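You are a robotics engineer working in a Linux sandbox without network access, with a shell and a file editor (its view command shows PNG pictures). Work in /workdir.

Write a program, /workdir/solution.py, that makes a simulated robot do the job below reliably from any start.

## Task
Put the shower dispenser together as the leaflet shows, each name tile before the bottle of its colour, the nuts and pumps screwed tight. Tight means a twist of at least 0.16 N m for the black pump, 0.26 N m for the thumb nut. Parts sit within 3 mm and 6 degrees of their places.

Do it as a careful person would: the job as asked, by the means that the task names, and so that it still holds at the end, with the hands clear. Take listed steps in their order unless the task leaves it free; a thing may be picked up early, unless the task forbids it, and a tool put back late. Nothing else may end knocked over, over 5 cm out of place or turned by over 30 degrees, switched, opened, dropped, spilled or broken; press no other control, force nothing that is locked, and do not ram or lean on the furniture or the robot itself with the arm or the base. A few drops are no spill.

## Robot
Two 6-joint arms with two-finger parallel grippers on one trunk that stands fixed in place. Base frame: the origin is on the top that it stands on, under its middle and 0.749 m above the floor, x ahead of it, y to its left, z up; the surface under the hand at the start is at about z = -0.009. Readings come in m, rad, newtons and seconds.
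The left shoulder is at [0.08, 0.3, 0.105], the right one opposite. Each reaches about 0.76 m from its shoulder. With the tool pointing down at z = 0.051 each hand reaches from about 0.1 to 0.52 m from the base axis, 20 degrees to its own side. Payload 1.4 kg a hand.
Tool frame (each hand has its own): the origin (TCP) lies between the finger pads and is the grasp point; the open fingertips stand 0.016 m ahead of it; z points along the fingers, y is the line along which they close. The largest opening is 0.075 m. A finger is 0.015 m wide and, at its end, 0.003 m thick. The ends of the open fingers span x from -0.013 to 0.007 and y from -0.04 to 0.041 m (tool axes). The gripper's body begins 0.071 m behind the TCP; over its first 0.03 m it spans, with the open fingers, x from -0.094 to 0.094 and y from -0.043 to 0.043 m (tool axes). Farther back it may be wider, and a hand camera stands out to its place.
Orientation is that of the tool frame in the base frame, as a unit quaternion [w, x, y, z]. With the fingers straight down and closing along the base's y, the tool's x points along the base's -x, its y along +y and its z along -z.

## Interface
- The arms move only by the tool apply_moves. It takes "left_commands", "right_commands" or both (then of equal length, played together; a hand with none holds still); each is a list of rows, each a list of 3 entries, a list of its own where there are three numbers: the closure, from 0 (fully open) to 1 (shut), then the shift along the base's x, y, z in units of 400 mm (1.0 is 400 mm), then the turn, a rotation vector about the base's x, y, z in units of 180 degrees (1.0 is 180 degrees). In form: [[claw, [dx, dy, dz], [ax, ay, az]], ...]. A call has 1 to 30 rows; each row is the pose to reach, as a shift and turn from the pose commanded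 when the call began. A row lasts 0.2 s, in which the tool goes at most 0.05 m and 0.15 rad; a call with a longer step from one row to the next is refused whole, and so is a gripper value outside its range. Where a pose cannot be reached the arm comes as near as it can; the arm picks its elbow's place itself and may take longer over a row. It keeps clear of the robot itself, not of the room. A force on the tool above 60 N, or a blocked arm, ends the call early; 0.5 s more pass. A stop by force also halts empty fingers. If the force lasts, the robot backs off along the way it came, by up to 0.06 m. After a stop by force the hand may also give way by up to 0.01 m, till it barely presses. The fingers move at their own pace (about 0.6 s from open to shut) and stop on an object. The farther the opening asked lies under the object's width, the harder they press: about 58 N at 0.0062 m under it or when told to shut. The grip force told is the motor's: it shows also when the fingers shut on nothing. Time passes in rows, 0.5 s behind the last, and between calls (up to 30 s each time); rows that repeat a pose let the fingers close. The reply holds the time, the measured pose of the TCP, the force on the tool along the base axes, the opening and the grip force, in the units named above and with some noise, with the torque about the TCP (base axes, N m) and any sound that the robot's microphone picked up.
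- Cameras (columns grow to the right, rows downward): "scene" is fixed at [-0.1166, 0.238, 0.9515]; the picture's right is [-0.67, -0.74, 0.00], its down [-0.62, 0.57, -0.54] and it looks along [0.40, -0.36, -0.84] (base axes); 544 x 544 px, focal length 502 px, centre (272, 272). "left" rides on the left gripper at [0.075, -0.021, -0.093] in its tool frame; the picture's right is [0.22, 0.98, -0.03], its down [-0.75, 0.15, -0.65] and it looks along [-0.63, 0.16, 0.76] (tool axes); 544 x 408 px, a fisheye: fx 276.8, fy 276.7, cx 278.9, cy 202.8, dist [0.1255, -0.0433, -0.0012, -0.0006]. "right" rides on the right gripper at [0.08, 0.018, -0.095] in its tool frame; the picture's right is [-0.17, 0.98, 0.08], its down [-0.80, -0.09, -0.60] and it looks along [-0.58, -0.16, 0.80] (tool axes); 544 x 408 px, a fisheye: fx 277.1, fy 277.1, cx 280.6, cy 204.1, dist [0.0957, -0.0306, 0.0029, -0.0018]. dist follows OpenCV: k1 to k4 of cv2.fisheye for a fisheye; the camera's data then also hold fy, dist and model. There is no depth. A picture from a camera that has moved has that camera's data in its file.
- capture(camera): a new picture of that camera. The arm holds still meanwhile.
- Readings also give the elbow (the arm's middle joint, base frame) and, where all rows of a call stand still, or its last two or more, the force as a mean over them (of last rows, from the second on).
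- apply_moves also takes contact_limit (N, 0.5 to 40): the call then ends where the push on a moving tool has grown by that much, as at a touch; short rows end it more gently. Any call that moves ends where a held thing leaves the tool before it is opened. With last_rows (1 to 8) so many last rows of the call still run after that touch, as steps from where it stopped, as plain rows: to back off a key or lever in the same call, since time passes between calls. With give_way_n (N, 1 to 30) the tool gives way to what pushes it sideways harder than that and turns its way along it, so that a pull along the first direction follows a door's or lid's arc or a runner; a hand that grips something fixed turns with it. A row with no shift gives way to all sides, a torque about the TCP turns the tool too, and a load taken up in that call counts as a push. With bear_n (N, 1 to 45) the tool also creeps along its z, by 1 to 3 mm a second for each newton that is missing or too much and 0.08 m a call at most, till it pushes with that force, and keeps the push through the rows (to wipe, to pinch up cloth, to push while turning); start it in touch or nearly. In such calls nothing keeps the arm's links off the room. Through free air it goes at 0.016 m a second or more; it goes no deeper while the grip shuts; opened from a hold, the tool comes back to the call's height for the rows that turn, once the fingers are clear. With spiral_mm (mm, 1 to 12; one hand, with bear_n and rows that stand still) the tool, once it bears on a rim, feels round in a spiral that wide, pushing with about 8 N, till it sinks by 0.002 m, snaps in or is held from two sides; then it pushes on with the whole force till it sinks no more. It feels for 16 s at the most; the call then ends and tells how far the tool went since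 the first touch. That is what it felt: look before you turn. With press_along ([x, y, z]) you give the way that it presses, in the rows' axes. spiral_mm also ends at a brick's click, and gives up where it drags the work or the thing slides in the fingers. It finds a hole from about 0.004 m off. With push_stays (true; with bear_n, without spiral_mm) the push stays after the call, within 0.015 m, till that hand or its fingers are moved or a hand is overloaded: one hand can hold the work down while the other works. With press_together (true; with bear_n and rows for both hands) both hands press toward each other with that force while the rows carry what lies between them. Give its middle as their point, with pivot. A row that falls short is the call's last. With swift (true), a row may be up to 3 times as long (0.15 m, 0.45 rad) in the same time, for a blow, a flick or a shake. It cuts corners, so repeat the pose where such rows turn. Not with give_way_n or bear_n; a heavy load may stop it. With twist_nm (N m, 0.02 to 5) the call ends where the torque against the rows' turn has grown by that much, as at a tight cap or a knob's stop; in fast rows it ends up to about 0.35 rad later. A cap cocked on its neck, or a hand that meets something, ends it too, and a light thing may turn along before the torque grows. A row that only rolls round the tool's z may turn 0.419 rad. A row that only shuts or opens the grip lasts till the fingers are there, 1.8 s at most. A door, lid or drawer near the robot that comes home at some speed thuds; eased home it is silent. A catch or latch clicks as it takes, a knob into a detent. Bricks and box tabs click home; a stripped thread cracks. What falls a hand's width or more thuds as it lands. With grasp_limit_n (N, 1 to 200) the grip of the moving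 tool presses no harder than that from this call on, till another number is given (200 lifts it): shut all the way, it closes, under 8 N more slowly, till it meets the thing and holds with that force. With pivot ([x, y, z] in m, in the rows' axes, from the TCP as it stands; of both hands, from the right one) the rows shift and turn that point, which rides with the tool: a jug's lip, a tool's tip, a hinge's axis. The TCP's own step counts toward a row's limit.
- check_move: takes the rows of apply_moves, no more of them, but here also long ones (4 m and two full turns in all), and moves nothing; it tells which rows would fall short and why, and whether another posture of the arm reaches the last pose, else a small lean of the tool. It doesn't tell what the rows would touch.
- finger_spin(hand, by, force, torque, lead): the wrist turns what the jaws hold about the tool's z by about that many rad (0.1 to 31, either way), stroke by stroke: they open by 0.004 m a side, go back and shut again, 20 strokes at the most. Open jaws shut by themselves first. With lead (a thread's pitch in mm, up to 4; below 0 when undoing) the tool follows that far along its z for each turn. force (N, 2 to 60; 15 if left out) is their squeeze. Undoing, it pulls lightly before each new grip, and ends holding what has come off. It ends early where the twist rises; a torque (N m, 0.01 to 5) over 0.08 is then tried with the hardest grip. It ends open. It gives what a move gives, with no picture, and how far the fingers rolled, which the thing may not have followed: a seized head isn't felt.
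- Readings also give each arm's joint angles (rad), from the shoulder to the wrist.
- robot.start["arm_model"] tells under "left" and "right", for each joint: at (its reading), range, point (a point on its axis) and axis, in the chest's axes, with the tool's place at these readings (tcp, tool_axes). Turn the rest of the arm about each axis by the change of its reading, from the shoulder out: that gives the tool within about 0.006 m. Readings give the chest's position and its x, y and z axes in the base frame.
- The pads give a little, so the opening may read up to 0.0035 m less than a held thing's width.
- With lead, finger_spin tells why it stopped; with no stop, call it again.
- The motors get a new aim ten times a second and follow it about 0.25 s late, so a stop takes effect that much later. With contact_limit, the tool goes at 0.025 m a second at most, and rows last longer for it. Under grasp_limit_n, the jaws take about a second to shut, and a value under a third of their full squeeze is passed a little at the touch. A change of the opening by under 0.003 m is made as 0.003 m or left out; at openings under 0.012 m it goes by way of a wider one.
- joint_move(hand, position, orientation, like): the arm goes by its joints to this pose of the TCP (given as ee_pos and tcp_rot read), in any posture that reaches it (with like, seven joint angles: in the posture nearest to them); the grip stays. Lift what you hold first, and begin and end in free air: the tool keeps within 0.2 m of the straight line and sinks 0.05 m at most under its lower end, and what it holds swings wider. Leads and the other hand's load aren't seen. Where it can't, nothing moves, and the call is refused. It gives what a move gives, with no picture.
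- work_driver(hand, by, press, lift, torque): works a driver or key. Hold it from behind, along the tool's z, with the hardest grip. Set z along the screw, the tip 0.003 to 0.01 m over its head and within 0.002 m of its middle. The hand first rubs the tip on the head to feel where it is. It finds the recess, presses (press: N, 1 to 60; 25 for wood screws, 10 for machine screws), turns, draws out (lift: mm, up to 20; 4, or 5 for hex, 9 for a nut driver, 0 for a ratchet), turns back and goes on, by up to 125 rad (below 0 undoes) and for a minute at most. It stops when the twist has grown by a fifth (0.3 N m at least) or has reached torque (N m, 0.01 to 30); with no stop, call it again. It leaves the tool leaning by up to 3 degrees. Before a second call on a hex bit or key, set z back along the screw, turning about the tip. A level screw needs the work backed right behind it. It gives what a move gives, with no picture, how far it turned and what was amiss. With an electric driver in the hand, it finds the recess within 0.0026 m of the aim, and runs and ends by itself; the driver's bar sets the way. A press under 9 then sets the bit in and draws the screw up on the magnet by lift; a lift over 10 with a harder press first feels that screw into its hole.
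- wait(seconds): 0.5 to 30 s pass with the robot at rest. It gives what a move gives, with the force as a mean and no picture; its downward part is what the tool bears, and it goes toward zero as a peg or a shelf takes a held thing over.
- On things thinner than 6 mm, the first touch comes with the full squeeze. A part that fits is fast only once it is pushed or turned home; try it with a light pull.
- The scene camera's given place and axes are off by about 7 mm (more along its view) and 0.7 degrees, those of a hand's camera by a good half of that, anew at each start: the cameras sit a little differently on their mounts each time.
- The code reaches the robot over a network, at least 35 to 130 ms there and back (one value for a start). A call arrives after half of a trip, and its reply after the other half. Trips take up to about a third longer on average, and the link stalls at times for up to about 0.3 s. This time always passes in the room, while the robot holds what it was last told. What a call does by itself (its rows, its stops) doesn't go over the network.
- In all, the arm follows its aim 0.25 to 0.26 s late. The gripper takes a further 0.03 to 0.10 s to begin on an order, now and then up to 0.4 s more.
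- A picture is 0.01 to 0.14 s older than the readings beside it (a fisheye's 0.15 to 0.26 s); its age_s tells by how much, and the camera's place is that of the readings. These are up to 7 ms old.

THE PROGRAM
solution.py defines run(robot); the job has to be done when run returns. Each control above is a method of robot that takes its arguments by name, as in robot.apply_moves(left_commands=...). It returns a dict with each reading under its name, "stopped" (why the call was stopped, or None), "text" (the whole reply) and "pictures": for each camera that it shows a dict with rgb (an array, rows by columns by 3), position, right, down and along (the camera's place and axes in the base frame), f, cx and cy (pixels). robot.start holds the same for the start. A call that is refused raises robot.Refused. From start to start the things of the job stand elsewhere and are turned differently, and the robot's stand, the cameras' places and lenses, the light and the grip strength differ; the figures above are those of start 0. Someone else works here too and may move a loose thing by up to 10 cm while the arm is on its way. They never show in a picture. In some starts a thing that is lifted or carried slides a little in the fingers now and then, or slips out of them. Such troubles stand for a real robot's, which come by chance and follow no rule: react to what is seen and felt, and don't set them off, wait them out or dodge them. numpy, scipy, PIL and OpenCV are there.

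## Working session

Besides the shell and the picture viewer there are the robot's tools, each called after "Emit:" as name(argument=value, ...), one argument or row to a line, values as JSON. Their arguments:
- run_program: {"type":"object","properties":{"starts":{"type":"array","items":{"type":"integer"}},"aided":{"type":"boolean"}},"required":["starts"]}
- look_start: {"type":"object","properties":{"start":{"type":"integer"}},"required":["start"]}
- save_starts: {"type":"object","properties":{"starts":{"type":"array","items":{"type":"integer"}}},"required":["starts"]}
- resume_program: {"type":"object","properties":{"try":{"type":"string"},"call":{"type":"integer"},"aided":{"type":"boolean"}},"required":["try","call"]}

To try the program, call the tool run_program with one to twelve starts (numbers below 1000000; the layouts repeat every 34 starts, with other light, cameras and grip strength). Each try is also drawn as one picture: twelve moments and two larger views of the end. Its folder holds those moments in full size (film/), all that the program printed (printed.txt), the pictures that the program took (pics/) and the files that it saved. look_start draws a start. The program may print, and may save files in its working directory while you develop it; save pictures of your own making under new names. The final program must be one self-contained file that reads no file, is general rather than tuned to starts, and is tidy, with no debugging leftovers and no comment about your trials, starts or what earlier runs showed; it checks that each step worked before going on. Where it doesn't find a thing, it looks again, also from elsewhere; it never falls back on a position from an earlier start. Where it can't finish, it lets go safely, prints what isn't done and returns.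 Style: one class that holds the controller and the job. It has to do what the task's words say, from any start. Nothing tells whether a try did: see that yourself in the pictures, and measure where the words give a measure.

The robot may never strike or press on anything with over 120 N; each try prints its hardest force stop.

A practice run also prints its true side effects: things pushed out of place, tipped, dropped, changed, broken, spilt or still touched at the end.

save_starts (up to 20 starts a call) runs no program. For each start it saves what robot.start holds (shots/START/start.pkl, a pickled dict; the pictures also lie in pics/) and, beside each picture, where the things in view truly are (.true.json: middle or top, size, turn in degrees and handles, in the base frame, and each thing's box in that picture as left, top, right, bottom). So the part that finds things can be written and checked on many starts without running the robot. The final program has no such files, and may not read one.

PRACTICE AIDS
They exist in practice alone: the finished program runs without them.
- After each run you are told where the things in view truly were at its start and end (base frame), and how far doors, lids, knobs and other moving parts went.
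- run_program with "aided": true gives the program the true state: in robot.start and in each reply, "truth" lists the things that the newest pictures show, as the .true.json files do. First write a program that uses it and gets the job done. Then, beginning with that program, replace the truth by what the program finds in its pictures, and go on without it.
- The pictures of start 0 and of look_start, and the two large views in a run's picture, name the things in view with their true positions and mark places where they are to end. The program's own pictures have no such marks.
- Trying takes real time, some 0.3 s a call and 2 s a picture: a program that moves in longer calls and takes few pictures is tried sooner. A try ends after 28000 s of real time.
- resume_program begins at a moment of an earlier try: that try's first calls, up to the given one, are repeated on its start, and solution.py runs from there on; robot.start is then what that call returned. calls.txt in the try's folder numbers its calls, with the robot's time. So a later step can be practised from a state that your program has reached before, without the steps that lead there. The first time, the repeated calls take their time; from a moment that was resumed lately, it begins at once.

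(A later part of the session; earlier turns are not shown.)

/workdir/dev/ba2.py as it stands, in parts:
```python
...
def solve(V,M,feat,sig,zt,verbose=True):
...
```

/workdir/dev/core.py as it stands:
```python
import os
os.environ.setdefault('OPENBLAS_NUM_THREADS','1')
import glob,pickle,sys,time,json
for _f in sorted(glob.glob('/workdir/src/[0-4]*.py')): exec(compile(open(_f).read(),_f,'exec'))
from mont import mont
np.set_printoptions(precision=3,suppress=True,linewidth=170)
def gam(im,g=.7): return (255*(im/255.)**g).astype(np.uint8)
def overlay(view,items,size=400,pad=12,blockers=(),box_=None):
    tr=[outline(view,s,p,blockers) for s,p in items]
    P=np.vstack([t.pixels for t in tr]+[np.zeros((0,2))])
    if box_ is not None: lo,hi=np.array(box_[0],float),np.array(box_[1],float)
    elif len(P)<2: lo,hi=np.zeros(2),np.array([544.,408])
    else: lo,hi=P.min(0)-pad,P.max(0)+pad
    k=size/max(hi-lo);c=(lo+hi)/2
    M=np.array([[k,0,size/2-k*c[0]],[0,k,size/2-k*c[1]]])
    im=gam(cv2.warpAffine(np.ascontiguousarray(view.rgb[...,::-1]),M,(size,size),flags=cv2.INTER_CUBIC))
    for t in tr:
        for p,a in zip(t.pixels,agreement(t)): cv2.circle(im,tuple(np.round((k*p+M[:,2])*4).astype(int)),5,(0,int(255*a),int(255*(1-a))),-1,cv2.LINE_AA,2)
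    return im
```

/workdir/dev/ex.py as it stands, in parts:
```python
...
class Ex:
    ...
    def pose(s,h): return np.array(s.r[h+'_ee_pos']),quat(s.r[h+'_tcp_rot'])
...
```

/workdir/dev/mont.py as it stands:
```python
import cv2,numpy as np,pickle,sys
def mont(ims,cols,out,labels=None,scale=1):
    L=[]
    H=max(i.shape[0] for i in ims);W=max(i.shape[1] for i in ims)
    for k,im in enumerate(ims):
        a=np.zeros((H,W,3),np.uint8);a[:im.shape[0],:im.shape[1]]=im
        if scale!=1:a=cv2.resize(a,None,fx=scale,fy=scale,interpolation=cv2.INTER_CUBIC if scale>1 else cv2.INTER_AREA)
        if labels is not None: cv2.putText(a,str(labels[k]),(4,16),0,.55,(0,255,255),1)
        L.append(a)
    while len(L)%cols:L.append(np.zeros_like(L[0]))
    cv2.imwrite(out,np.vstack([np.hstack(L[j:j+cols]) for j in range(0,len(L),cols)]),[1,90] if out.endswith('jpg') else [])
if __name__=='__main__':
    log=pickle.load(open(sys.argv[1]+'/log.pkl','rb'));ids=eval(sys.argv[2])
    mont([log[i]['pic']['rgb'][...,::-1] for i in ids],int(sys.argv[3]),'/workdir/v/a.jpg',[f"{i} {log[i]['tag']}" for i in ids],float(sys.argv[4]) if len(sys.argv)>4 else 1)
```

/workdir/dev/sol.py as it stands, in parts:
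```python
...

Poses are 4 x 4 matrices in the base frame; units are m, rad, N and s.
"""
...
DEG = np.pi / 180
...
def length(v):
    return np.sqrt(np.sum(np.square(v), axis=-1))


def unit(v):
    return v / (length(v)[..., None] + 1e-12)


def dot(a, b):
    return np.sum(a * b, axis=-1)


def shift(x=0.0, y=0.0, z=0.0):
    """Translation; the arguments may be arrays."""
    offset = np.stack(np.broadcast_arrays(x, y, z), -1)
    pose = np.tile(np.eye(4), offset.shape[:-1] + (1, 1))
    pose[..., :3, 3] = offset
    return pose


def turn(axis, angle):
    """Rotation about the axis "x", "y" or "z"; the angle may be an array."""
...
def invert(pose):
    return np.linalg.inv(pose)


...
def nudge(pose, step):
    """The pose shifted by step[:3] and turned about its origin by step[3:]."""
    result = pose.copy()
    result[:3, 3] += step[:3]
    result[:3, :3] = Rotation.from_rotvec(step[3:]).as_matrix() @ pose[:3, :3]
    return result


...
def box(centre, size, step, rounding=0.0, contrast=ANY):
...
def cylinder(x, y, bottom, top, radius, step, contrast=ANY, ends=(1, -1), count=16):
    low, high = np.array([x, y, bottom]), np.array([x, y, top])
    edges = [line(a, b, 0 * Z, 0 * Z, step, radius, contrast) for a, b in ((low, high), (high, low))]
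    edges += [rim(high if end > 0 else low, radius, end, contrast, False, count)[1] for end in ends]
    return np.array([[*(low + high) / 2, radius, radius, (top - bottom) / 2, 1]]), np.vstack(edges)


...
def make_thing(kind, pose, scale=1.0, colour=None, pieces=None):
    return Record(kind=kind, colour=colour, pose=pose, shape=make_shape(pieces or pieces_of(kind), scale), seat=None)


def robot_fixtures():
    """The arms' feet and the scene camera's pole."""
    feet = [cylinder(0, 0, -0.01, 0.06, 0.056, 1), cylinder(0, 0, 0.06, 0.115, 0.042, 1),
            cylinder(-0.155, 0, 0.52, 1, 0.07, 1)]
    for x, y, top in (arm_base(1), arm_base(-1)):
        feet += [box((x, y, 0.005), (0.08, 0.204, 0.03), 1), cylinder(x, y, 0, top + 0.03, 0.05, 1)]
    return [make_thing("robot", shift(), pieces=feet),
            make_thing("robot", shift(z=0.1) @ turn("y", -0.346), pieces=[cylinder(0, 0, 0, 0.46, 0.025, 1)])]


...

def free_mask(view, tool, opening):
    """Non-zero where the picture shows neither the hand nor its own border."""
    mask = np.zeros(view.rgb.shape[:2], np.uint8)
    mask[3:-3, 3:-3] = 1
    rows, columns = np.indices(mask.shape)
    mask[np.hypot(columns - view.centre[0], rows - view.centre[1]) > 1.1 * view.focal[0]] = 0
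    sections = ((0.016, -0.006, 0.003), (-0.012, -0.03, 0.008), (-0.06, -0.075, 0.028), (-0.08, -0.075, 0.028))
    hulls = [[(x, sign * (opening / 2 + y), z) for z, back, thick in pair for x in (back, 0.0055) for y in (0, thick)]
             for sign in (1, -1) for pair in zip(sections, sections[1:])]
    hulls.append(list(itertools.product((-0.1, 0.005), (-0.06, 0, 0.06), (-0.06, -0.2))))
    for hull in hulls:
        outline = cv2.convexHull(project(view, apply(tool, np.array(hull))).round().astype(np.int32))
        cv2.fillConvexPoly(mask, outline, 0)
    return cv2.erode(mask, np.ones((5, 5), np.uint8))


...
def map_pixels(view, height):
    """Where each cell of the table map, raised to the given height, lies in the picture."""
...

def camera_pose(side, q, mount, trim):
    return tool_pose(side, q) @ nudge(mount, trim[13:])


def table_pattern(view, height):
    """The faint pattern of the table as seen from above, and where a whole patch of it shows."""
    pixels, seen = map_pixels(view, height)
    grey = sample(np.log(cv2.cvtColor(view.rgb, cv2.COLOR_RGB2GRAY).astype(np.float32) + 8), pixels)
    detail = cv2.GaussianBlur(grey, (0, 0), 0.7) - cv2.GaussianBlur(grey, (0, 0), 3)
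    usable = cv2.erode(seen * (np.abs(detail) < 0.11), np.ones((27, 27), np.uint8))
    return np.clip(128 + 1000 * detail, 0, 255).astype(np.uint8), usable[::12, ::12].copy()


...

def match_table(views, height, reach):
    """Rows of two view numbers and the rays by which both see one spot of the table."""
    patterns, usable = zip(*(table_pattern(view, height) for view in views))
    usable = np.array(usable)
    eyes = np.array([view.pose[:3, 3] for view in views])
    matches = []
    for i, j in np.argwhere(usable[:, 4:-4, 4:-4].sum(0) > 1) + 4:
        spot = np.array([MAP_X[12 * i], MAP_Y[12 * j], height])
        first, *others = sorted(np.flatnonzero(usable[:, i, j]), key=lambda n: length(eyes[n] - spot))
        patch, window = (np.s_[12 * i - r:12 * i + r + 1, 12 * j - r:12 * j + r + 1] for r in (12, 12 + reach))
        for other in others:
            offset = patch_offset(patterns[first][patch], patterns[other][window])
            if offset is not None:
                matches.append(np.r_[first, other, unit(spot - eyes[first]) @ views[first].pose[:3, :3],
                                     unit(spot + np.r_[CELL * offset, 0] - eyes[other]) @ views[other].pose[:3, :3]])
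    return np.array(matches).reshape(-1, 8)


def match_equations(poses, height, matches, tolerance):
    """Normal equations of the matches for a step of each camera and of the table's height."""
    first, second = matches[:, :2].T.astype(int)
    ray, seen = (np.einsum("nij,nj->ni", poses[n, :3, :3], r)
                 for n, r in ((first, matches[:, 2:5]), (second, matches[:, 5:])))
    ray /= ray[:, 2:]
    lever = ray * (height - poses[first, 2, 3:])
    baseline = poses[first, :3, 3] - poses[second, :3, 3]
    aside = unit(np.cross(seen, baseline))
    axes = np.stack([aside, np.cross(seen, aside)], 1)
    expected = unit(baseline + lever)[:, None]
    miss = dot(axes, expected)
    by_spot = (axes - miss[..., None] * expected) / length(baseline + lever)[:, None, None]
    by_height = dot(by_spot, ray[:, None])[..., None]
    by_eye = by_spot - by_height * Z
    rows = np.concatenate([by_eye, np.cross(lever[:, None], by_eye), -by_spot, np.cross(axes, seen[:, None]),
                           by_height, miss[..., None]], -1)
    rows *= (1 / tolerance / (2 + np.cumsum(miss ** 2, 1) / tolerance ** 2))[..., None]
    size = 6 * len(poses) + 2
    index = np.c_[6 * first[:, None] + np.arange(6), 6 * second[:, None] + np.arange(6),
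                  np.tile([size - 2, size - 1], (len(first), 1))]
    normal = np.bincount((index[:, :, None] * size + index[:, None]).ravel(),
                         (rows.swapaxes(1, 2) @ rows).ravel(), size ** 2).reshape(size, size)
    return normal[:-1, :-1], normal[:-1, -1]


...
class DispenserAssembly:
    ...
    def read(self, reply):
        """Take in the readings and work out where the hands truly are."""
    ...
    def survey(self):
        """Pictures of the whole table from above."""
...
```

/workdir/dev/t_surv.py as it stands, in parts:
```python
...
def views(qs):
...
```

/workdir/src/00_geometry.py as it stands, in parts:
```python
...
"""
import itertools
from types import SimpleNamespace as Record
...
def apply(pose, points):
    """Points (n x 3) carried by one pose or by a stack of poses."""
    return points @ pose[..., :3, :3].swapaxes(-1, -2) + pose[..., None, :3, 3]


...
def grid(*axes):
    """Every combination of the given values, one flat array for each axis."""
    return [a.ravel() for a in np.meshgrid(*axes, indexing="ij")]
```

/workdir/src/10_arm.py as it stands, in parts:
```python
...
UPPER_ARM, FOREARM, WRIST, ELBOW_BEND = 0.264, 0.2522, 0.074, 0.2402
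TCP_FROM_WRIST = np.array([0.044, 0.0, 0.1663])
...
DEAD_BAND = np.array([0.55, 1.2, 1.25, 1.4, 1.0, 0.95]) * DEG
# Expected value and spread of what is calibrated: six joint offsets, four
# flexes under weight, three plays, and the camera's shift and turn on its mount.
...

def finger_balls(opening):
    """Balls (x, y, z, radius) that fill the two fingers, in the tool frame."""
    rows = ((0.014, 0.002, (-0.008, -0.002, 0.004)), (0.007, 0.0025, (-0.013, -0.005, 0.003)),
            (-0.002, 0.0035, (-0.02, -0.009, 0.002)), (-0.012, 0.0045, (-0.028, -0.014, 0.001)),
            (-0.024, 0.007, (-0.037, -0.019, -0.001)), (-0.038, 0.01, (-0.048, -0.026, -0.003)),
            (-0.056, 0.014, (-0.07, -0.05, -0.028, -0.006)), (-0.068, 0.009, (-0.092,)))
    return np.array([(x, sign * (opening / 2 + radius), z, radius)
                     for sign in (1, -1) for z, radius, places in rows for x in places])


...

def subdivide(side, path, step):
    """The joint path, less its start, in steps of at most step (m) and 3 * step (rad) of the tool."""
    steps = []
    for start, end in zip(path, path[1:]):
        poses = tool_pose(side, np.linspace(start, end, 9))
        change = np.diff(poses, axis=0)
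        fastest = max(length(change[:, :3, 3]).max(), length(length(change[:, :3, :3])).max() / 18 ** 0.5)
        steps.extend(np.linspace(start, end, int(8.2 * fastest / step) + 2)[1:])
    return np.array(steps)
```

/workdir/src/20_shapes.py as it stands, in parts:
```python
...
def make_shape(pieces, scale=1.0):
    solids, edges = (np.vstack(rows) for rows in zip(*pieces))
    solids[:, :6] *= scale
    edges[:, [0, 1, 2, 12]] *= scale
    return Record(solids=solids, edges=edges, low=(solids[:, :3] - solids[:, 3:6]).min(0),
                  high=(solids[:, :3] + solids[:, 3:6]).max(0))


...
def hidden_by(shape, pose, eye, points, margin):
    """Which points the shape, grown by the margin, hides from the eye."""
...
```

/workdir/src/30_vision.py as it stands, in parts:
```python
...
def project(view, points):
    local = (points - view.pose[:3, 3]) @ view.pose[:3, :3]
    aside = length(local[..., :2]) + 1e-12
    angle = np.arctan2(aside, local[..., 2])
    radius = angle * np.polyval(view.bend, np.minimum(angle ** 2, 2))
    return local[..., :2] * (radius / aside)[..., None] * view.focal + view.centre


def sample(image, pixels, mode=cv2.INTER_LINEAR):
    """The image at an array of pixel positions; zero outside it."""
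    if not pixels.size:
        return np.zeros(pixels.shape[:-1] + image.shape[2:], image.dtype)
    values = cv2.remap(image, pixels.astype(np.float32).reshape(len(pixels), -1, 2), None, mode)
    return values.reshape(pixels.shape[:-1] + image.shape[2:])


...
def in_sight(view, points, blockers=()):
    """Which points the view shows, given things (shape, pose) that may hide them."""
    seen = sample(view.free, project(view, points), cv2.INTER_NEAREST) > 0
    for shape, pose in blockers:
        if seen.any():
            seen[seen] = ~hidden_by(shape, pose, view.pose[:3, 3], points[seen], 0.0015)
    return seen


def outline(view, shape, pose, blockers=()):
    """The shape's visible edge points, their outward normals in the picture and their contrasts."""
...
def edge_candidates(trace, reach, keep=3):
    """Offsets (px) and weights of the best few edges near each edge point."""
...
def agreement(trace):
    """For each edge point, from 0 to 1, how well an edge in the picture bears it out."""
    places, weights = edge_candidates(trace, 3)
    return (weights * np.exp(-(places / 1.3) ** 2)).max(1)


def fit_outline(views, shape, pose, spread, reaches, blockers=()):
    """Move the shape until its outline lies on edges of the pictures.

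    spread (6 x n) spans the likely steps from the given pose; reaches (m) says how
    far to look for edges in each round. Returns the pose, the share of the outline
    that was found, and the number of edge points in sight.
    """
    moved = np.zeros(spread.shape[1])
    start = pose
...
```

```bash
cd /workdir
python - <<'EOF'
p='src/10_arm.py';s=open(p).read()
a=s.index("# Expected value and spread");b=s.index("def finger_balls")
s=s[:a]+'''# Expected value and spread of what is calibrated: six joint offsets, four flexes under weight and
# three plays; the camera's shift and turn on its mount; the shift and turn of the arm's base.
JOINT_TRIMS, CAMERA_TRIMS, BASE_TRIMS = np.s_[:13], np.s_[13:19], np.s_[19:]
TRIM_MEAN = np.r_[np.zeros(6), np.array([0.035, 0.03, 0.19, 0.18, 0.09, 0.05, 0.18]) * DEG,
                  np.zeros(6), 0, 0, 0.005, 0, -DEG, 0]
TRIM_SPREAD = np.r_[np.array([0.4, 0.5, 1, 1.7, 1.5, 2.5, 0.015, 0.02, 0.05, 0.07, 0.04, 0.06, 0.1]) * DEG,
                    0.005, 0.003, 0.005, np.full(3, 0.25 * DEG), 0.01, 0.004, 0.006, np.array([0.2, 0.4, 0.1]) * DEG]


def linkage(base, q):
    """A point on each joint's axis, these axes, and the tool's pose."""
    swing, shoulder, elbow, pitch, yaw, roll = np.moveaxis(np.asarray(q, float), -1, 0)
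    plane = base @ turn("z", swing)
    out, across, up, origin = np.moveaxis(plane[..., :3, :], -1, 0)
    points = [origin, origin + 0.02 * out]
    for size, angle in ((UPPER_ARM, shoulder), (FOREARM, shoulder + elbow - ELBOW_BEND),
                        (WRIST, shoulder + elbow + pitch)):
        points.append(points[-1] + size * (np.sin(angle)[..., None] * out + np.cos(angle)[..., None] * up))
    wrist = plane @ turn("y", shoulder + elbow + pitch)
    tool = wrist @ turn("x", yaw) @ turn("z", roll)
    tool[..., :3, 3] = points[-1] + tool[..., :3, :3] @ TCP_FROM_WRIST
    axes = [up, across, across, across, wrist[..., :3, 0], tool[..., :3, 2]]
    return np.stack(points + points[-1:], -2), np.stack(axes, -2), tool


def tool_pose(base, q):
    return linkage(base, q)[2]


def joint_angles(base, tool):
    """Inverse kinematics, elbow up; NaN where the pose is too far away."""
    tool = invert(base) @ tool
    wrist = tool[..., :3, 3] - tool[..., :3, :3] @ TCP_FROM_WRIST
    swing = np.arctan2(wrist[..., 1], wrist[..., 0])
    local = turn("z", -swing) @ tool
    slope = np.arctan2(local[..., 0, 2], local[..., 2, 2]) % (2 * np.pi)
    out = length(wrist[..., :2]) - 0.02 - WRIST * np.sin(slope)
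    up = wrist[..., 2] - WRIST * np.cos(slope)
    cosine = (out ** 2 + up ** 2 - UPPER_ARM ** 2 - FOREARM ** 2) / (2 * UPPER_ARM * FOREARM)
    bend = np.arccos(np.where(np.abs(cosine) <= 1, cosine, np.nan))
    shoulder = np.arctan2(out, up) - np.arctan2(FOREARM * np.sin(bend), UPPER_ARM + FOREARM * cosine)
    return np.stack([swing, shoulder, bend + ELBOW_BEND, slope - shoulder - bend - ELBOW_BEND,
                     -np.arcsin(np.clip(local[..., 1, 2], -1, 1)),
                     np.arctan2(local[..., 1, 0], local[..., 1, 1])], -1)


def jacobian(base, q, point):
    """Shift (rows 0-2) and turn (rows 3-5) of a point of the hand for each joint."""
    points, axes, _ = linkage(base, q)
    return np.r_[np.cross(axes, point - points).T, axes.T]


def error_terms(q, heading):
    """Matrix from the joint trims to the true joint angles less the readings."""
    points, axes, tool = linkage(shift(), q)
    masses = np.array([1.47, 0.98, 0.47, 0.4, 0.7])
    centres = np.array([points[1:3].mean(0), points[2:4].mean(0), points[4], points[4] + 0.036 * tool[:3, 2],
                        points[4] + tool[:3, :3] @ [0.005, 0, 0.07]])
    levers = dot(np.cross(axes, Z), centres[:, None] - points)
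    load = 9.81 * masses @ np.tril(levers, 1)
    play = np.diag([-heading, 0, 0, np.tanh(load[3] / 0.1), np.tanh(load[4] / 0.1), 0])
    return np.c_[np.eye(6), np.diag(load)[:, 1:5], play[:, [0, 3, 4]]]


'''+s[b:]
s=s.replace("def subdivide(side, path, step)","def subdivide(path, step)").replace("poses = tool_pose(side, np","poses = tool_pose(shift(), np")
open(p,'w').write(s)

p='src/35_calibration.py';s=open(p).read()
s=s.replace('''def camera_pose(side, q, mount, trim):
    return tool_pose(side, q) @ nudge(mount, trim[13:])


''','')
s=s.replace("def table_pattern(view, height)","def table_pattern(view)").replace("pixels, seen = map_pixels(view, height)","pixels, seen = map_pixels(view, 0)").replace("def match_table(views, height, reach)","def match_table(views, reach)").replace("table_pattern(view, height)","table_pattern(view)").replace("MAP_Y[12 * j], height]","MAP_Y[12 * j], 0]")
a=s.index("def match_equations")
s=s[:a]+'''def match_equations(poses, matches, tolerance):
    """Normal equations of the matches for a shift and turn of each camera."""
    first, second = matches[:, :2].T.astype(int)
    ray, seen = (np.einsum("nij,nj->ni", poses[n, :3, :3], r)
                 for n, r in ((first, matches[:, 2:5]), (second, matches[:, 5:])))
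    ray /= ray[:, 2:]
    lever = -ray * poses[first, 2, 3:]
    baseline = poses[first, :3, 3] - poses[second, :3, 3]
    aside = unit(np.cross(seen, baseline))
    axes = np.stack([aside, np.cross(seen, aside)], 1)
    expected = unit(baseline + lever)[:, None]
    miss = dot(axes, expected)
    by_spot = (axes - miss[..., None] * expected) / length(baseline + lever)[:, None, None]
    by_eye = by_spot - dot(by_spot, ray[:, None])[..., None] * Z
    rows = np.concatenate([by_eye, np.cross(lever[:, None], by_eye), -by_spot, np.cross(axes, seen[:, None]),
                           miss[..., None]], -1)
    rows *= (1 / tolerance / (2 + np.cumsum(miss ** 2, 1) / tolerance ** 2))[..., None]
    size = 6 * len(poses) + 1
    index = np.c_[6 * first[:, None] + np.arange(6), 6 * second[:, None] + np.arange(6), np.full(len(first), size - 1)]
    normal = np.bincount((index[:, :, None] * size + index[:, None]).ravel(),
                         (rows.swapaxes(1, 2) @ rows).ravel(), size ** 2).reshape(size, size)
    return normal[:-1, :-1], normal[:-1, -1]


def set_trim(arm, trim):
    arm.trim = trim
    arm.base = nudge(arm.stated_base, trim[BASE_TRIMS])
    arm.camera = nudge(arm.stated_camera, trim[CAMERA_TRIMS])


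def calibrate(arms, views, reaches):
    """Set the arms' trims and the views' poses so that all views agree on the table's pattern."""
    count = 6 * len(views)
    mean = np.r_[np.zeros(count), TRIM_MEAN, TRIM_MEAN]
    spread = np.r_[np.full(count, 0.07 * DEG), TRIM_SPREAD, TRIM_SPREAD]
    trims = dict(zip((arm.name for arm in arms), np.arange(count, len(mean)).reshape(2, -1)))
    state = np.r_[mean[:count], arms[0].trim, arms[1].trim]
    for reach in reaches:
        matches = match_table(views, reach)
        for tolerance in np.geomspace(0.002 * reach, 0.001 + 0.0001 * reach, 6 + reach // 5):
            effect = np.zeros((count, len(state)))
            for arm in arms:
                set_trim(arm, state[trims[arm.name]])
            for n, view in enumerate(views):
                arm, own = view.arm, np.s_[6 * n:6 * n + 6]
                q = view.reading + view.terms @ arm.trim[JOINT_TRIMS] + state[own]
                tool = tool_pose(arm.base, q)
                view.pose = tool @ arm.camera
                by_base = np.eye(6)
                by_base[:3, 3:] = np.cross(view.pose[:3, 3] - arm.base[:3, 3], np.eye(3))
                effect[own, own] = jacobian(arm.base, q, view.pose[:3, 3])
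                effect[own, trims[arm.name]] = np.c_[effect[own, own] @ view.terms,
                                                     np.kron(np.eye(2), tool[:3, :3]), by_base]
            normal, slope = match_equations(np.array([view.pose for view in views]), matches, tolerance)
            state = state - np.linalg.solve(effect.T @ normal @ effect + np.diag(spread ** -2),
                                            effect.T @ slope + (state - mean) / spread ** 2)
        for view in views:
            view.free = free_mask(view)
    return len(matches)
'''
open(p,'w').write(s)

p='src/30_vision.py';s=open(p).read()
s=s.replace("def free_mask(view, tool, opening):","def free_mask(view):").replace("    sections = ((0.016","    tool, opening = view.pose @ invert(view.arm.camera), view.opening\n    sections = ((0.016")
open(p,'w').write(s)

p='src/25_parts.py';s=open(p).read()
a=s.index("def robot_fixtures")
s=s[:a]+'''def robot_fixtures(arms):
    """The scene camera's pole and the arms' feet."""
    ends = [cylinder(0, 0, 0, 0.065, 0.058, 1), cylinder(0, 0, 0, 0.12, 0.044, 1), cylinder(-0.155, 0, 0.52, 1, 0.07, 1)]
    foot = [box((0, 0, -0.1), (0.08, 0.204, 0.03), 1), cylinder(0, 0, -0.1, 0.03, 0.05, 1)]
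    return [make_thing("robot", shift(), pieces=ends),
            make_thing("robot", shift(z=0.105) @ turn("y", -0.346), pieces=[cylinder(0, 0, 0, 0.46, 0.027, 1)]),
            *(make_thing("robot", arm.base, pieces=foot) for arm in arms)]
'''
open(p,'w').write(s)
p='src/00_geometry.py';s=open(p).read()
s=s.replace("Poses are 4 x 4 matrices in the base frame; units are m, rad, N and s.","Poses are 4 x 4 matrices in the base frame, with z counted from the table's top;\nunits are m, rad, N and s.")
open(p,'w').write(s)
EOF
cd dev && cat > prep.py <<'EOF'
"""convert run-010 surveys -> /workdir/data/N.pkl = (views, truth)"""
from core import *
import sol
cv2.setNumThreads(1)
q=np.array([.3,.2,1.2,1,.5,.7]);print(np.abs(error_terms(q,1)-sol.error_terms(1,q,1)).max())
for f in sorted(glob.glob('../runs/010_*/survey.pkl')):
    n=f.split('start')[1].split('/')[0];j,V,T=pickle.load(open(f,'rb'));t=time.time()
    for a in j.arms:
        a.stated_base=shift(.06,.3*a.side,.105);a.stated_camera=a.mount;set_trim(a,TRIM_MEAN)
        for v in V:
            if v.side==a.side: v.arm=a;v.opening=a.opening;v.pose=tool_pose(a.base,v.reading+v.terms@a.trim[:13])@a.camera
    m=calibrate(j.arms,V,(32,10,3));print(n,m,'%.1fs'%(time.time()-t),*[a.trim[19:]*1e3 for a in j.arms])
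    pickle.dump((V,T),open(f'../data/{n}.pkl','wb'))
EOF
python prep.py
```

```text
1.7763568394002505e-15
34 2246 7.0s [-14.109  -2.797   8.673   2.375 -21.222  -0.269] [ 14.109   2.797   5.497  -3.631 -24.437  -0.004]
35 4218 7.9s [  2.892  -1.417   6.384   2.227 -12.713   0.15 ] [ -2.892   1.417   5.974   1.022 -15.162  -0.109]
36 1928 6.2s [  9.556   0.828   3.199  -1.448 -22.267  -0.156] [ -9.556  -0.828   2.285   5.246 -15.433   0.324]
37 2718 7.5s [  1.615  -0.13    2.295   1.198 -19.227  -0.368] [ -1.615   0.13    2.458   0.4   -11.416   0.39 ]
38 3069 8.1s [ -0.876   0.998   4.41   -0.719 -23.35    0.357] [  0.876  -0.998   3.845  -0.822 -14.006  -0.375]
39 1432 6.6s [ -4.945  -3.011   7.854   1.49  -22.841   0.021] [  4.945   3.011   5.072  -0.479 -16.819  -0.123]
40 2200 7.1s [ 12.372   0.584   0.507  -2.062 -16.554   0.571] [-12.372  -0.584   1.321  -4.516 -16.05   -0.332]
42 2724 6.7s [ -0.116  -1.734   2.388  -1.017 -18.552  -0.182] [  0.116   1.734  -1.937   1.378 -14.674   0.185]
43 2731 7.2s [  1.179   1.103   4.927   2.875 -11.235   0.467] [ -1.179  -1.103   2.769  -1.089 -10.405  -0.455]
45 2624 6.5s [ -8.398  -1.142   2.037  -0.913 -17.821  -0.011] [  8.398   1.142  -3.241  -0.093 -27.005  -0.147]
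```

```bash
cd /workdir && python - <<'EOF'
p='src/30_vision.py';s=open(p).read()
a=s.index("def fit_outline")
s=s[:a]+'''def fit_outline(views, shape, pose, spread, reaches, blockers=(), growth=0.0):
    """Move the shape until its outline lies on edges of the pictures.

    spread (6 x n) spans the likely steps from the given pose, and growth is the likely
    change in size; reaches (m) says how far to look for edges in each round. Gives the
    pose, the factor in size, the number of edge points in sight and the share found.
    """
    spread = np.block([[spread, np.zeros((6, 1))], [np.zeros(spread.shape[1]), growth]])
    moved = np.zeros(spread.shape[1])
    start, pieces = pose, [(shape.solids, shape.edges)]
    for reach in reaches:
        traces = [t for t in (outline(v, shape, pose, blockers) for v in views) if len(t.points) > 3]
        if not traces:
            break
        for trace in traces:
            world = apply(pose, trace.points)
            span = max(2.0, reach * trace.view.focal[0] / length(world - trace.view.pose[:3, 3]).mean())
            trace.places, trace.weights = edge_candidates(trace, span)
            slope = dot(project(trace.view, world + 1e-4 * np.eye(3)[:, None]) - trace.pixels, trace.normals).T / 1e-4
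            lever = world - pose[:3, 3]
            trace.slope = np.c_[slope, np.cross(lever, slope), dot(lever, slope)] @ spread
            trace.span = np.full((len(world), 1), span)
        slope, places, weights, span = (np.vstack([getattr(t, name) for t in traces])
                                        for name in ("slope", "places", "weights", "span"))
        step = np.zeros_like(moved)
        for share in (0.7, 0.5, 0.35, 0.25, 0.25):
            width = np.maximum(share * span, 0.7)
            pull = weights * np.exp(-0.5 * ((places - (slope @ step)[:, None]) / width) ** 2)
            pull /= (pull.sum(1, keepdims=True) + 0.3) * width ** 2
            step = np.linalg.solve(slope.T @ (slope * pull.sum(1)[:, None]) + np.eye(len(step)),
                                   slope.T @ dot(pull, places) - moved)
        moved += step
        pose, shape = nudge(start, spread[:6] @ moved), make_shape(pieces, 1 + spread[6] @ moved)
    found = np.concatenate([agreement(outline(v, shape, pose, blockers)) for v in views] + [[]])
    return Record(pose=pose, factor=1 + spread[6] @ moved, count=len(found), share=found.sum() / (len(found) + 5))
'''
s=s.replace('''    """Which points the view shows, given things (shape, pose) that may hide them."""
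    seen = sample(view.free, project(view, points), cv2.INTER_NEAREST) > 0
    for shape, pose in blockers:
        if seen.any():
            seen[seen] = ~hidden_by(shape, pose, view.pose[:3, 3], points[seen], 0.0015)
    return seen''','''    """Which points the view shows, given things that may hide them."""
    seen = sample(view.free, project(view, points), cv2.INTER_NEAREST) > 0
    if seen.any() and len(blockers):
        eye, middle = view.pose[:3, 3], points[seen].mean(0)
        centres = np.array([centre_of(thing) for thing in blockers]) - eye
        along = np.clip(centres @ unit(middle - eye), 0, length(middle - eye))
        aside = length(centres - along[:, None] * unit(middle - eye)) - length(points[seen] - middle).max()
        for thing, distance in zip(blockers, aside):
            if distance < thing.shape.radius:
                seen[seen] = ~hidden_by(thing.shape, thing.pose, eye, points[seen], 0.001)
    return seen''')
open(p,'w').write(s)
p='src/20_shapes.py';s=open(p).read()
s=s.replace('''    return Record(solids=solids, edges=edges, low=(solids[:, :3] - solids[:, 3:6]).min(0),
                  high=(solids[:, :3] + solids[:, 3:6]).max(0))
''','''    low, high = (solids[:, :3] - solids[:, 3:6]).min(0), (solids[:, :3] + solids[:, 3:6]).max(0)
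    return Record(solids=solids, edges=edges, low=low, high=high, centre=(low + high) / 2,
                  radius=length(high - low) / 2)


def centre_of(thing):
    return thing.pose[:3, :3] @ thing.shape.centre + thing.pose[:3, 3]


def corners_of(thing):
    """The eight corners of each of the thing's solids."""
    signs = np.array(grid(*[(-1, 1)] * 3)).T
    return apply(thing.pose, thing.shape.solids[:, None, :3] + signs * thing.shape.solids[:, None, 3:6])
''')
open(p,'w').write(s)
EOF
cat > src/40_finding.py <<'EOF'
# ---------------------------------------------------------------- finding things

def flat(across, turning, up=0.0005, tipping=0.0):
    """Spread of a pose for fit_outline."""
    return np.diag([across, across, up, tipping, tipping, turning])


def mosaic_slopes(views, height, blockers):
    """Colour gradients along x and y of all views laid over each other at the given height."""
    total = np.zeros((len(MAP_X), len(MAP_Y), 3), np.float32)
    count = np.zeros(total.shape[:2], np.float32)
    solids = [corners for thing in blockers for corners in corners_of(thing) if corners[:, 2].max() > height + 0.02]
    for view in views:
        pixels, seen = map_pixels(view, height)
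        eye = view.pose[:3, 3]
        for corners in solids:
            drop = np.clip(eye[2] - corners[:, 2:], 0.05, eye[2] - height)
            shadow = (eye + (corners - eye) * (eye[2] - height) / drop)[:, 1::-1] - [MAP_Y[0], MAP_X[0]]
            cv2.fillConvexPoly(seen, cv2.convexHull((shadow / CELL).astype(np.int32)), 0)
        detail = np.log(view.rgb + np.float32(15))
        detail -= cv2.blur(detail, (31, 31))
        cv2.accumulate(sample(detail, pixels), total, seen)
        count += seen
    total /= count[..., None] + 0.3
    return [cv2.Sobel(total, -1, dx, 1 - dx, scale=0.25) for dx in (0, 1)]


def plan_view(shape, rest):
    """Height of the resting shape's main outline from above, and its points, directions and contrasts."""
    above = Record(pose=shift(0.01, 0.02, 20) @ turn("x", np.pi), focal=1, centre=1, bend=[1], free=np.ones((3, 3)))
    trace = outline(above, shape, rest)
    points = apply(rest, trace.points)
    level = np.abs(points[:, 2] - points[:, 2:]) < 0.009
    chosen = np.flatnonzero(level[level.sum(1).argmax()])
    chosen = chosen[np.linspace(0, len(chosen) - 1, min(len(chosen), 60)).astype(int)]
    directions = np.arctan2(-trace.normals[chosen, 1], trace.normals[chosen, 0])
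    return points[chosen, 2].mean(), points[chosen], directions, trace.contrast[chosen]


def likely_poses(views, shape, rest, yaws, area, blockers, count):
    """The poses on the table, within the area (a mask of the map), that fit the pictures best."""
    height, points, directions, contrasts = plan_view(shape, rest)
    along_x, along_y = mosaic_slopes(views, height, blockers)
    rows, columns = np.nonzero(area)
    top, bottom, left, right, pad = rows.min(), rows.max() + 1, columns.min(), columns.max() + 1, 128

    @functools.cache
    def response(sector, contrast):
        cosine, sine = math.cos(sector * np.pi / 8), math.sin(sector * np.pi / 8)
        across, along = cosine * along_x + sine * along_y, cosine * along_y - sine * along_x
        if any(contrast):
            across, along = (cv2.transform(slope, np.array([contrast])) for slope in (across, along))
        else:
            across, along = (np.sqrt(cv2.transform(slope ** 2, np.ones((1, 3)))) for slope in (across, along))
        strength = cv2.dilate(np.maximum(across - np.abs(along), 0), None) ** 2
        return np.pad((255 * strength / (strength + 0.1 ** 2)).astype(np.uint8), pad)

    best = np.zeros((bottom - top, right - left), np.uint16)
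    best_yaw = np.zeros(best.shape, np.float32)
    for yaw in yaws:
        cells = (apply(turn("z", yaw), points)[:, :2] / CELL).round().astype(int) + pad
        sectors = ((directions + yaw) * 8 / np.pi).round() % np.where(contrasts.any(1), 16, 8)
        score = np.zeros_like(best)
        for (i, j), sector, contrast in zip(cells, sectors, contrasts):
            score += response(sector, tuple(contrast))[top + i:bottom + i, left + j:right + j]
        best_yaw[score > best] = yaw
        np.maximum(best, score, out=best)
    best *= area[top:bottom, left:right]
    poses = []
    for _ in range(count):
        j, i = cv2.minMaxLoc(best)[3]
        poses.append(shift(MAP_X[top + i], MAP_Y[left + j]) @ turn("z", float(best_yaw[i, j])) @ rest)
        cv2.circle(best, (j, i), 7, 0, -1)
    return poses


def best_views(views, thing, blockers, count=7):
    """The views that show most of the thing from nearby."""
    points = apply(thing.pose, thing.shape.edges[::9, :3])
    worth = [in_sight(v, points, blockers).mean() / length(v.pose[:3, 3] - centre_of(thing)) for v in views]
    return [views[n] for n in np.argsort(worth)[::-1][:count] if worth[n]]


def colour_of(views, thing, blockers):
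    """Which of the three colours a bottle or a tile has."""
    point = thing.pose[:3, 3] + 1.4 * thing.pose[:3, :3] @ thing.shape.centre
    seen = [sample(v.rgb, project(v, point[None]))[0] for v in views if in_sight(v, point[None], blockers)[0]]
    redness = np.median([np.log((red + 3.0) / (green + 3.0)) for red, green, _ in seen] or 0)
    return "orange" if redness > 0.38 else "teal" if redness < -0.2 else "cream"
EOF
sed -i 's/^import itertools/import functools\nimport itertools\nimport math/' src/00_geometry.py
cat > dev/t_det.py <<'EOF'
from core import *
cv2.setNumThreads(1)
for n in sys.argv[1:]:
    V,T=pickle.load(open(f'../data/{n}.pkl','rb'));st=[t for t in T if 'stand' in t['name']][0];s=st['size'][0]/.3
    B=robot_fixtures([V[0].arm,V[-1].arm]);area=np.ones((len(MAP_X),len(MAP_Y)),bool)
    for kind,name,rest,yaws,sc,cnt in(('stand','stand',shift(),np.arange(-160,-20,2),1,2),('bottle','bottle',shift(),np.arange(0,90,10),s,6),('pump holder','pump holder',None,np.arange(0,180,3),s,2),('tile holder','tile holder',shift(),np.arange(0,180,3),s,2),('bar','locking',shift(z=.014),np.arange(0,180,2),s,2),('nut','nut',shift(),[0],s,7),('pump','black pump',shift(z=.0155*s)@turn('y',-np.pi/2),np.arange(0,360,5),s,7)):
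        TT=[t for t in T if name in t['name']]
        if not TT: continue
        if rest is None: rest=shift() if TT[0]['tilt']==0 else shift(-.05*s,0,.105*s)@turn('y',np.pi/2)
        t0=time.time();th=make_thing(kind,shift(),sc);P=likely_poses(V,th.shape,rest,np.array(yaws)*DEG,area,B,cnt);t1=time.time();o='';new=[]
        for p in P:
            th=make_thing(kind,p,sc);f=fit_outline(best_views(V,th,B),th.shape,p,flat(.005,.1,.001,.15*(kind=='pump')),[.012,.006,.004,.003][kind!='stand':],B,.05*(kind=='stand'));th.pose=f.pose
            d=min(length(centre_of(th)[:2]-t['centre'][:2]) for t in TT);o+=' %.2f(%.0f)'%(f.share,d*1e3)
            if kind=='stand' and not new:o+=' s%.3f'%(f.factor/s)
            if d<.02:new.append(th)
        B=B+new;print(n,kind,'%.1f %.1f'%(t1-t0,time.time()-t1),o)
EOF
cd dev; python t_det.py 34 35 39 > /tmp/a & python t_det.py 42 45 37; wait; cat /tmp/a
```

```text
42 stand 0.9 0.2  0.21(30) s0.998 0.84(4) s0.997
42 bottle 0.6 0.2  0.80(3) 0.83(3) 0.19(307) 0.28(349) 0.28(407) 0.57(3)
42 pump holder 0.7 0.1  0.14(73) 0.03(1432)
42 tile holder 0.8 0.1  0.03(57) 0.03(56)
42 bar 0.9 0.1  0.73(5) 0.51(77)
42 nut 0.6 0.2  0.05(182) 0.03(54) 0.05(185) 0.07(412) 0.03(235) 0.07(394) 0.02(605)
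42 pump 0.9 0.3  0.16(214) 0.19(232) 0.24(223) 0.23(302) 0.13(310) 0.22(297) 0.13(240)
45 stand 0.8 0.2  0.44(27) s0.991 0.87(4) s0.988
45 bottle 0.5 0.2  0.70(5) 0.83(2) 0.80(3) 0.23(395) 0.15(435) 0.38(170)
45 pump holder 0.7 0.1  0.02(53) 0.01(55)
45 tile holder 0.7 0.1  0.00(563) 0.00(580)
45 bar 0.9 0.1  0.75(3) 0.44(7)
45 nut 0.6 0.2  0.10(123) 0.06(151) 0.06(57) 0.05(122) 0.02(92) 0.04(133) 0.04(547)
45 pump 0.9 0.3  0.13(237) 0.31(354) 0.16(209) 0.16(215) 0.09(398) 0.18(222) 0.19(335)
37 stand 0.7 0.2  0.81(5) s0.996 0.33(20)
37 bottle 0.5 0.2  0.79(3) 0.80(6) 0.55(4) 0.11(379) 0.20(175) 0.18(482)
37 pump holder 0.7 0.1  0.03(50) 0.00(229)
37 tile holder 0.7 0.1  0.01(245) 0.03(47)
37 bar 0.8 0.1  0.76(5) 0.53(77)
37 nut 0.5 0.2  0.08(168) 0.05(137) 0.02(263) 0.13(476) 0.05(304) 0.03(158) 0.03(768)
37 pump 0.8 0.3  0.13(339) 0.13(462) 0.14(271) 0.13(252) 0.13(1094) 0.13(1088) 0.11(1127)
34 stand 0.9 0.2  0.82(2) s0.998 0.17(607)
34 bottle 0.6 0.2  0.61(2) 0.75(2) 0.80(3) 0.24(386) 0.14(399) 0.25(114)
34 pump holder 0.7 0.1  0.02(1487) 0.01(1450)
34 tile holder 0.8 0.1  0.03(53) 0.00(52)
34 bar 0.9 0.1  0.69(3) 0.46(80)
34 nut 0.6 0.2  0.03(45) 0.06(369) 0.03(520) 0.13(541) 0.06(54) 0.04(56) 0.03(597)
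34 pump 0.9 0.3  0.16(795) 0.15(802) 0.16(824) 0.10(283) 0.11(292) 0.14(920) 0.16(757)
35 stand 0.8 0.1  0.09(809) s0.953 0.21(360) s0.944
35 bottle 0.6 0.2  0.79(7) 0.10(600) 0.83(7) 0.14(560) 0.13(621) 0.14(595)
35 pump holder 0.7 0.1  0.00(453) 0.00(455)
35 tile holder 0.7 0.1  0.03(50) 0.03(57)
35 bar 0.8 0.1  0.75(7) 0.51(75)
35 nut 0.6 0.2  0.03(712) 0.22(600) 0.05(72) 0.03(231) 0.05(421) 0.01(577) 0.02(1188)
35 pump 0.9 0.3  0.25(300) 0.20(314) 0.12(649) 0.14(654) 0.22(670) 0.20(687) 0.07(1068)
39 stand 0.8 0.2  0.84(5) s0.995 0.49(16)
39 bottle 0.6 0.2  0.84(5) 0.84(6) 0.69(4) 0.31(516) 0.16(484) 0.15(818)
39 pump holder 0.8 0.1  0.03(711) 0.00(634)
39 tile holder 0.7 0.1  0.02(42) 0.03(41)
39 bar 0.9 0.1  0.80(4) 0.55(80)
39 nut 0.6 0.2  0.05(242) 0.05(237) 0.04(242) 0.04(241) 0.07(106) 0.04(400) 0.04(148)
39 pump 0.8 0.3  0.10(268) 0.16(121) 0.10(238) 0.14(197) 0.21(174) 0.16(52) 0.19(227)
```

```bash
cd /workdir && sed -i 's/cv2.transform(slope, np.array(\[contrast\]))/cv2.transform(slope, -np.array([contrast]))/' src/40_finding.py; cd dev; python t_det.py 34 35 39 36 38 > /tmp/a & python t_det.py 42 45 37 40 43 >/tmp/b; wait; cat /tmp/a /tmp/b | sort -k2,3 -s | cut -c1-110
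```

```text
36 bar 0.9 0.1  0.76(4) 0.52(71)
38 bar 0.9 0.1  0.76(5) 0.50(74)
40 bar 0.9 0.1  0.73(4) 0.53(79)
43 bar 0.9 0.1  0.74(2) 0.49(72)
34 bar 1.0 0.1  0.69(3) 0.46(80)
35 bar 1.0 0.1  0.75(7) 0.51(75)
39 bar 1.0 0.1  0.80(4) 0.55(80)
42 bar 1.0 0.1  0.73(5) 0.51(77)
45 bar 1.0 0.1  0.75(3) 0.27(398)
37 bar 1.0 0.1  0.81(5) 0.54(77)
34 bottle 0.5 0.2  0.61(2) 0.75(2) 0.80(3) 0.24(386) 0.14(399) 0.25(114)
42 bottle 0.5 0.2  0.80(3) 0.83(3) 0.19(307) 0.28(349) 0.28(407) 0.57(3)
35 bottle 0.6 0.2  0.79(7) 0.10(600) 0.83(7) 0.14(560) 0.13(621) 0.14(595)
39 bottle 0.6 0.2  0.84(5) 0.84(6) 0.69(4) 0.31(516) 0.16(484) 0.15(818)
36 bottle 0.6 0.2  0.15(238) 0.82(2) 0.68(5) 0.17(453) 0.10(249) 0.19(388)
38 bottle 0.6 0.2  0.82(8) 0.61(6) 0.72(6) 0.30(400) 0.12(47) 0.21(761)
45 bottle 0.6 0.2  0.70(5) 0.83(2) 0.80(3) 0.23(395) 0.15(435) 0.38(170)
37 bottle 0.6 0.2  0.79(3) 0.80(6) 0.55(4) 0.11(379) 0.20(175) 0.18(482)
40 bottle 0.6 0.2  0.80(7) 0.09(473) 0.80(5) 0.15(560) 0.14(568) 0.18(524)
43 bottle 0.6 0.2  0.73(3) 0.13(414) 0.21(407) 0.14(410) 0.14(561) 0.31(147)
35 nut 0.6 0.2  0.57(7) 0.57(8) 0.27(399) 0.21(325) 0.10(253) 0.11(227) 0.12(127)
36 nut 0.6 0.2  0.66(4) 0.67(3) 0.15(226) 0.08(264) 0.12(192) 0.13(307) 0.11(252)
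38 nut 0.6 0.2  0.50(6) 0.59(4) 0.17(150) 0.15(211) 0.13(280) 0.04(380) 0.09(6)
45 nut 0.6 0.2  0.72(6) 0.64(7) 0.12(345) 0.13(401) 0.14(470) 0.04(25) 0.07(136)
40 nut 0.6 0.2  0.60(3) 0.68(6) 0.17(96) 0.17(118) 0.17(172) 0.06(11) 0.07(275)
43 nut 0.6 0.2  0.58(3) 0.54(4) 0.23(183) 0.21(139) 0.21(241) 0.13(405) 0.04(21)
34 nut 0.7 0.2  0.45(3) 0.52(3) 0.17(338) 0.18(261) 0.16(415) 0.21(167) 0.10(250)
39 nut 0.7 0.2  0.70(3) 0.68(5) 0.08(244) 0.11(224) 0.16(192) 0.13(229) 0.12(329)
42 nut 0.7 0.2  0.66(4) 0.58(6) 0.18(201) 0.19(234) 0.10(194) 0.12(222) 0.13(211)
37 nut 0.7 0.2  0.63(4) 0.55(6) 0.14(115) 0.20(85) 0.15(61) 0.07(17) 0.11(175)
34 pump 0.9 0.3  0.22(258) 0.67(9) 0.60(6) 0.56(4) 0.27(554) 0.24(255) 0.23(452)
36 pump 0.9 0.3  0.58(7) 0.18(1148) 0.18(1144) 0.18(1148) 0.23(239) 0.26(314) 0.23(227)
38 pump 0.9 0.3  0.52(7) 0.27(176) 0.25(192) 0.26(182) 0.26(182) 0.24(192) 0.19(135)
42 pump 0.9 0.3  0.27(310) 0.27(240) 0.27(302) 0.22(205) 0.24(280) 0.22(352) 0.25(326)
43 pump 0.9 0.3  0.68(2) 0.63(4) 0.60(8) 0.26(217) 0.25(289) 0.28(293) 0.26(221)
35 pump 1.0 0.3  0.62(7) 0.66(8) 0.60(4) 0.23(83) 0.35(19) 0.34(19) 0.11(1148)
39 pump 1.0 0.3  0.59(8) 0.47(12) 0.66(10) 0.32(10) 0.23(115) 0.29(15) 0.17(129)
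45 pump 1.0 0.3  0.58(10) 0.61(11) 0.21(99) 0.42(112) 0.33(91) 0.29(86) 0.25(89)
37 pump 1.0 0.3  0.63(12) 0.63(9) 0.26(166) 0.25(327) 0.24(131) 0.39(28) 0.21(103)
40 pump 1.0 0.3  0.58(4) 0.55(8) 0.13(820) 0.38(44) 0.14(837) 0.08(754) 0.67(3)
34 pump holder 0.7 0.1  0.24(3) 0.13(20)
35 pump holder 0.8 0.1  0.45(6) 0.13(563)
39 pump holder 0.8 0.1  0.45(4) 0.10(653)
36 pump holder 0.7 0.1  0.36(4) 0.09(12)
38 pump holder 0.7 0.1  0.45(5) 0.14(632)
42 pump holder 0.7 0.1  0.46(6) 0.45(6)
45 pump holder 0.8 0.1  0.40(6) 0.12(452)
37 pump holder 0.8 0.1  0.39(6) 0.13(739)
40 pump holder 0.7 0.1  0.36(5) 0.19(7)
43 pump holder 0.7 0.1  0.45(3) 0.10(346)
34 stand 0.8 0.2  0.80(2) s0.998 0.83(2)
35 stand 0.8 0.2  0.83(7) s0.995 0.47(77)
38 stand 0.8 0.2  0.83(6) s0.994 0.48(72)
42 stand 0.8 0.2  0.84(4) s0.997 0.50(75)
45 stand 0.8 0.2  0.86(4) s0.988 0.49(77)
43 stand 0.8 0.2  0.85(3) s0.990 0.52(71)
39 stand 0.9 0.2  0.84(5) s0.995 0.51(80)
36 stand 0.9 0.2  0.81(3) s1.004 0.81(3)
37 stand 0.9 0.2  0.81(5) s0.996 0.49(81)
40 stand 0.9 0.2  0.77(4) s0.995 0.46(72)
34 tile holder 0.8 0.1  0.65(3) 0.53(22)
35 tile holder 0.8 0.1  0.69(6) 0.58(26)
39 tile holder 0.8 0.1  0.65(5) 0.54(22)
36 tile holder 0.8 0.1  0.63(3) 0.52(16)
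38 tile holder 0.8 0.1  0.64(6) 0.54(18)
42 tile holder 0.8 0.1  0.61(2) 0.51(16)
45 tile holder 0.8 0.1  0.53(1) 0.21(605)
37 tile holder 0.8 0.1  0.65(2) 0.54(21)
40 tile holder 0.8 0.1  0.55(5) 0.45(17)
43 tile holder 0.8 0.1  0.54(1) 0.45(14)
```

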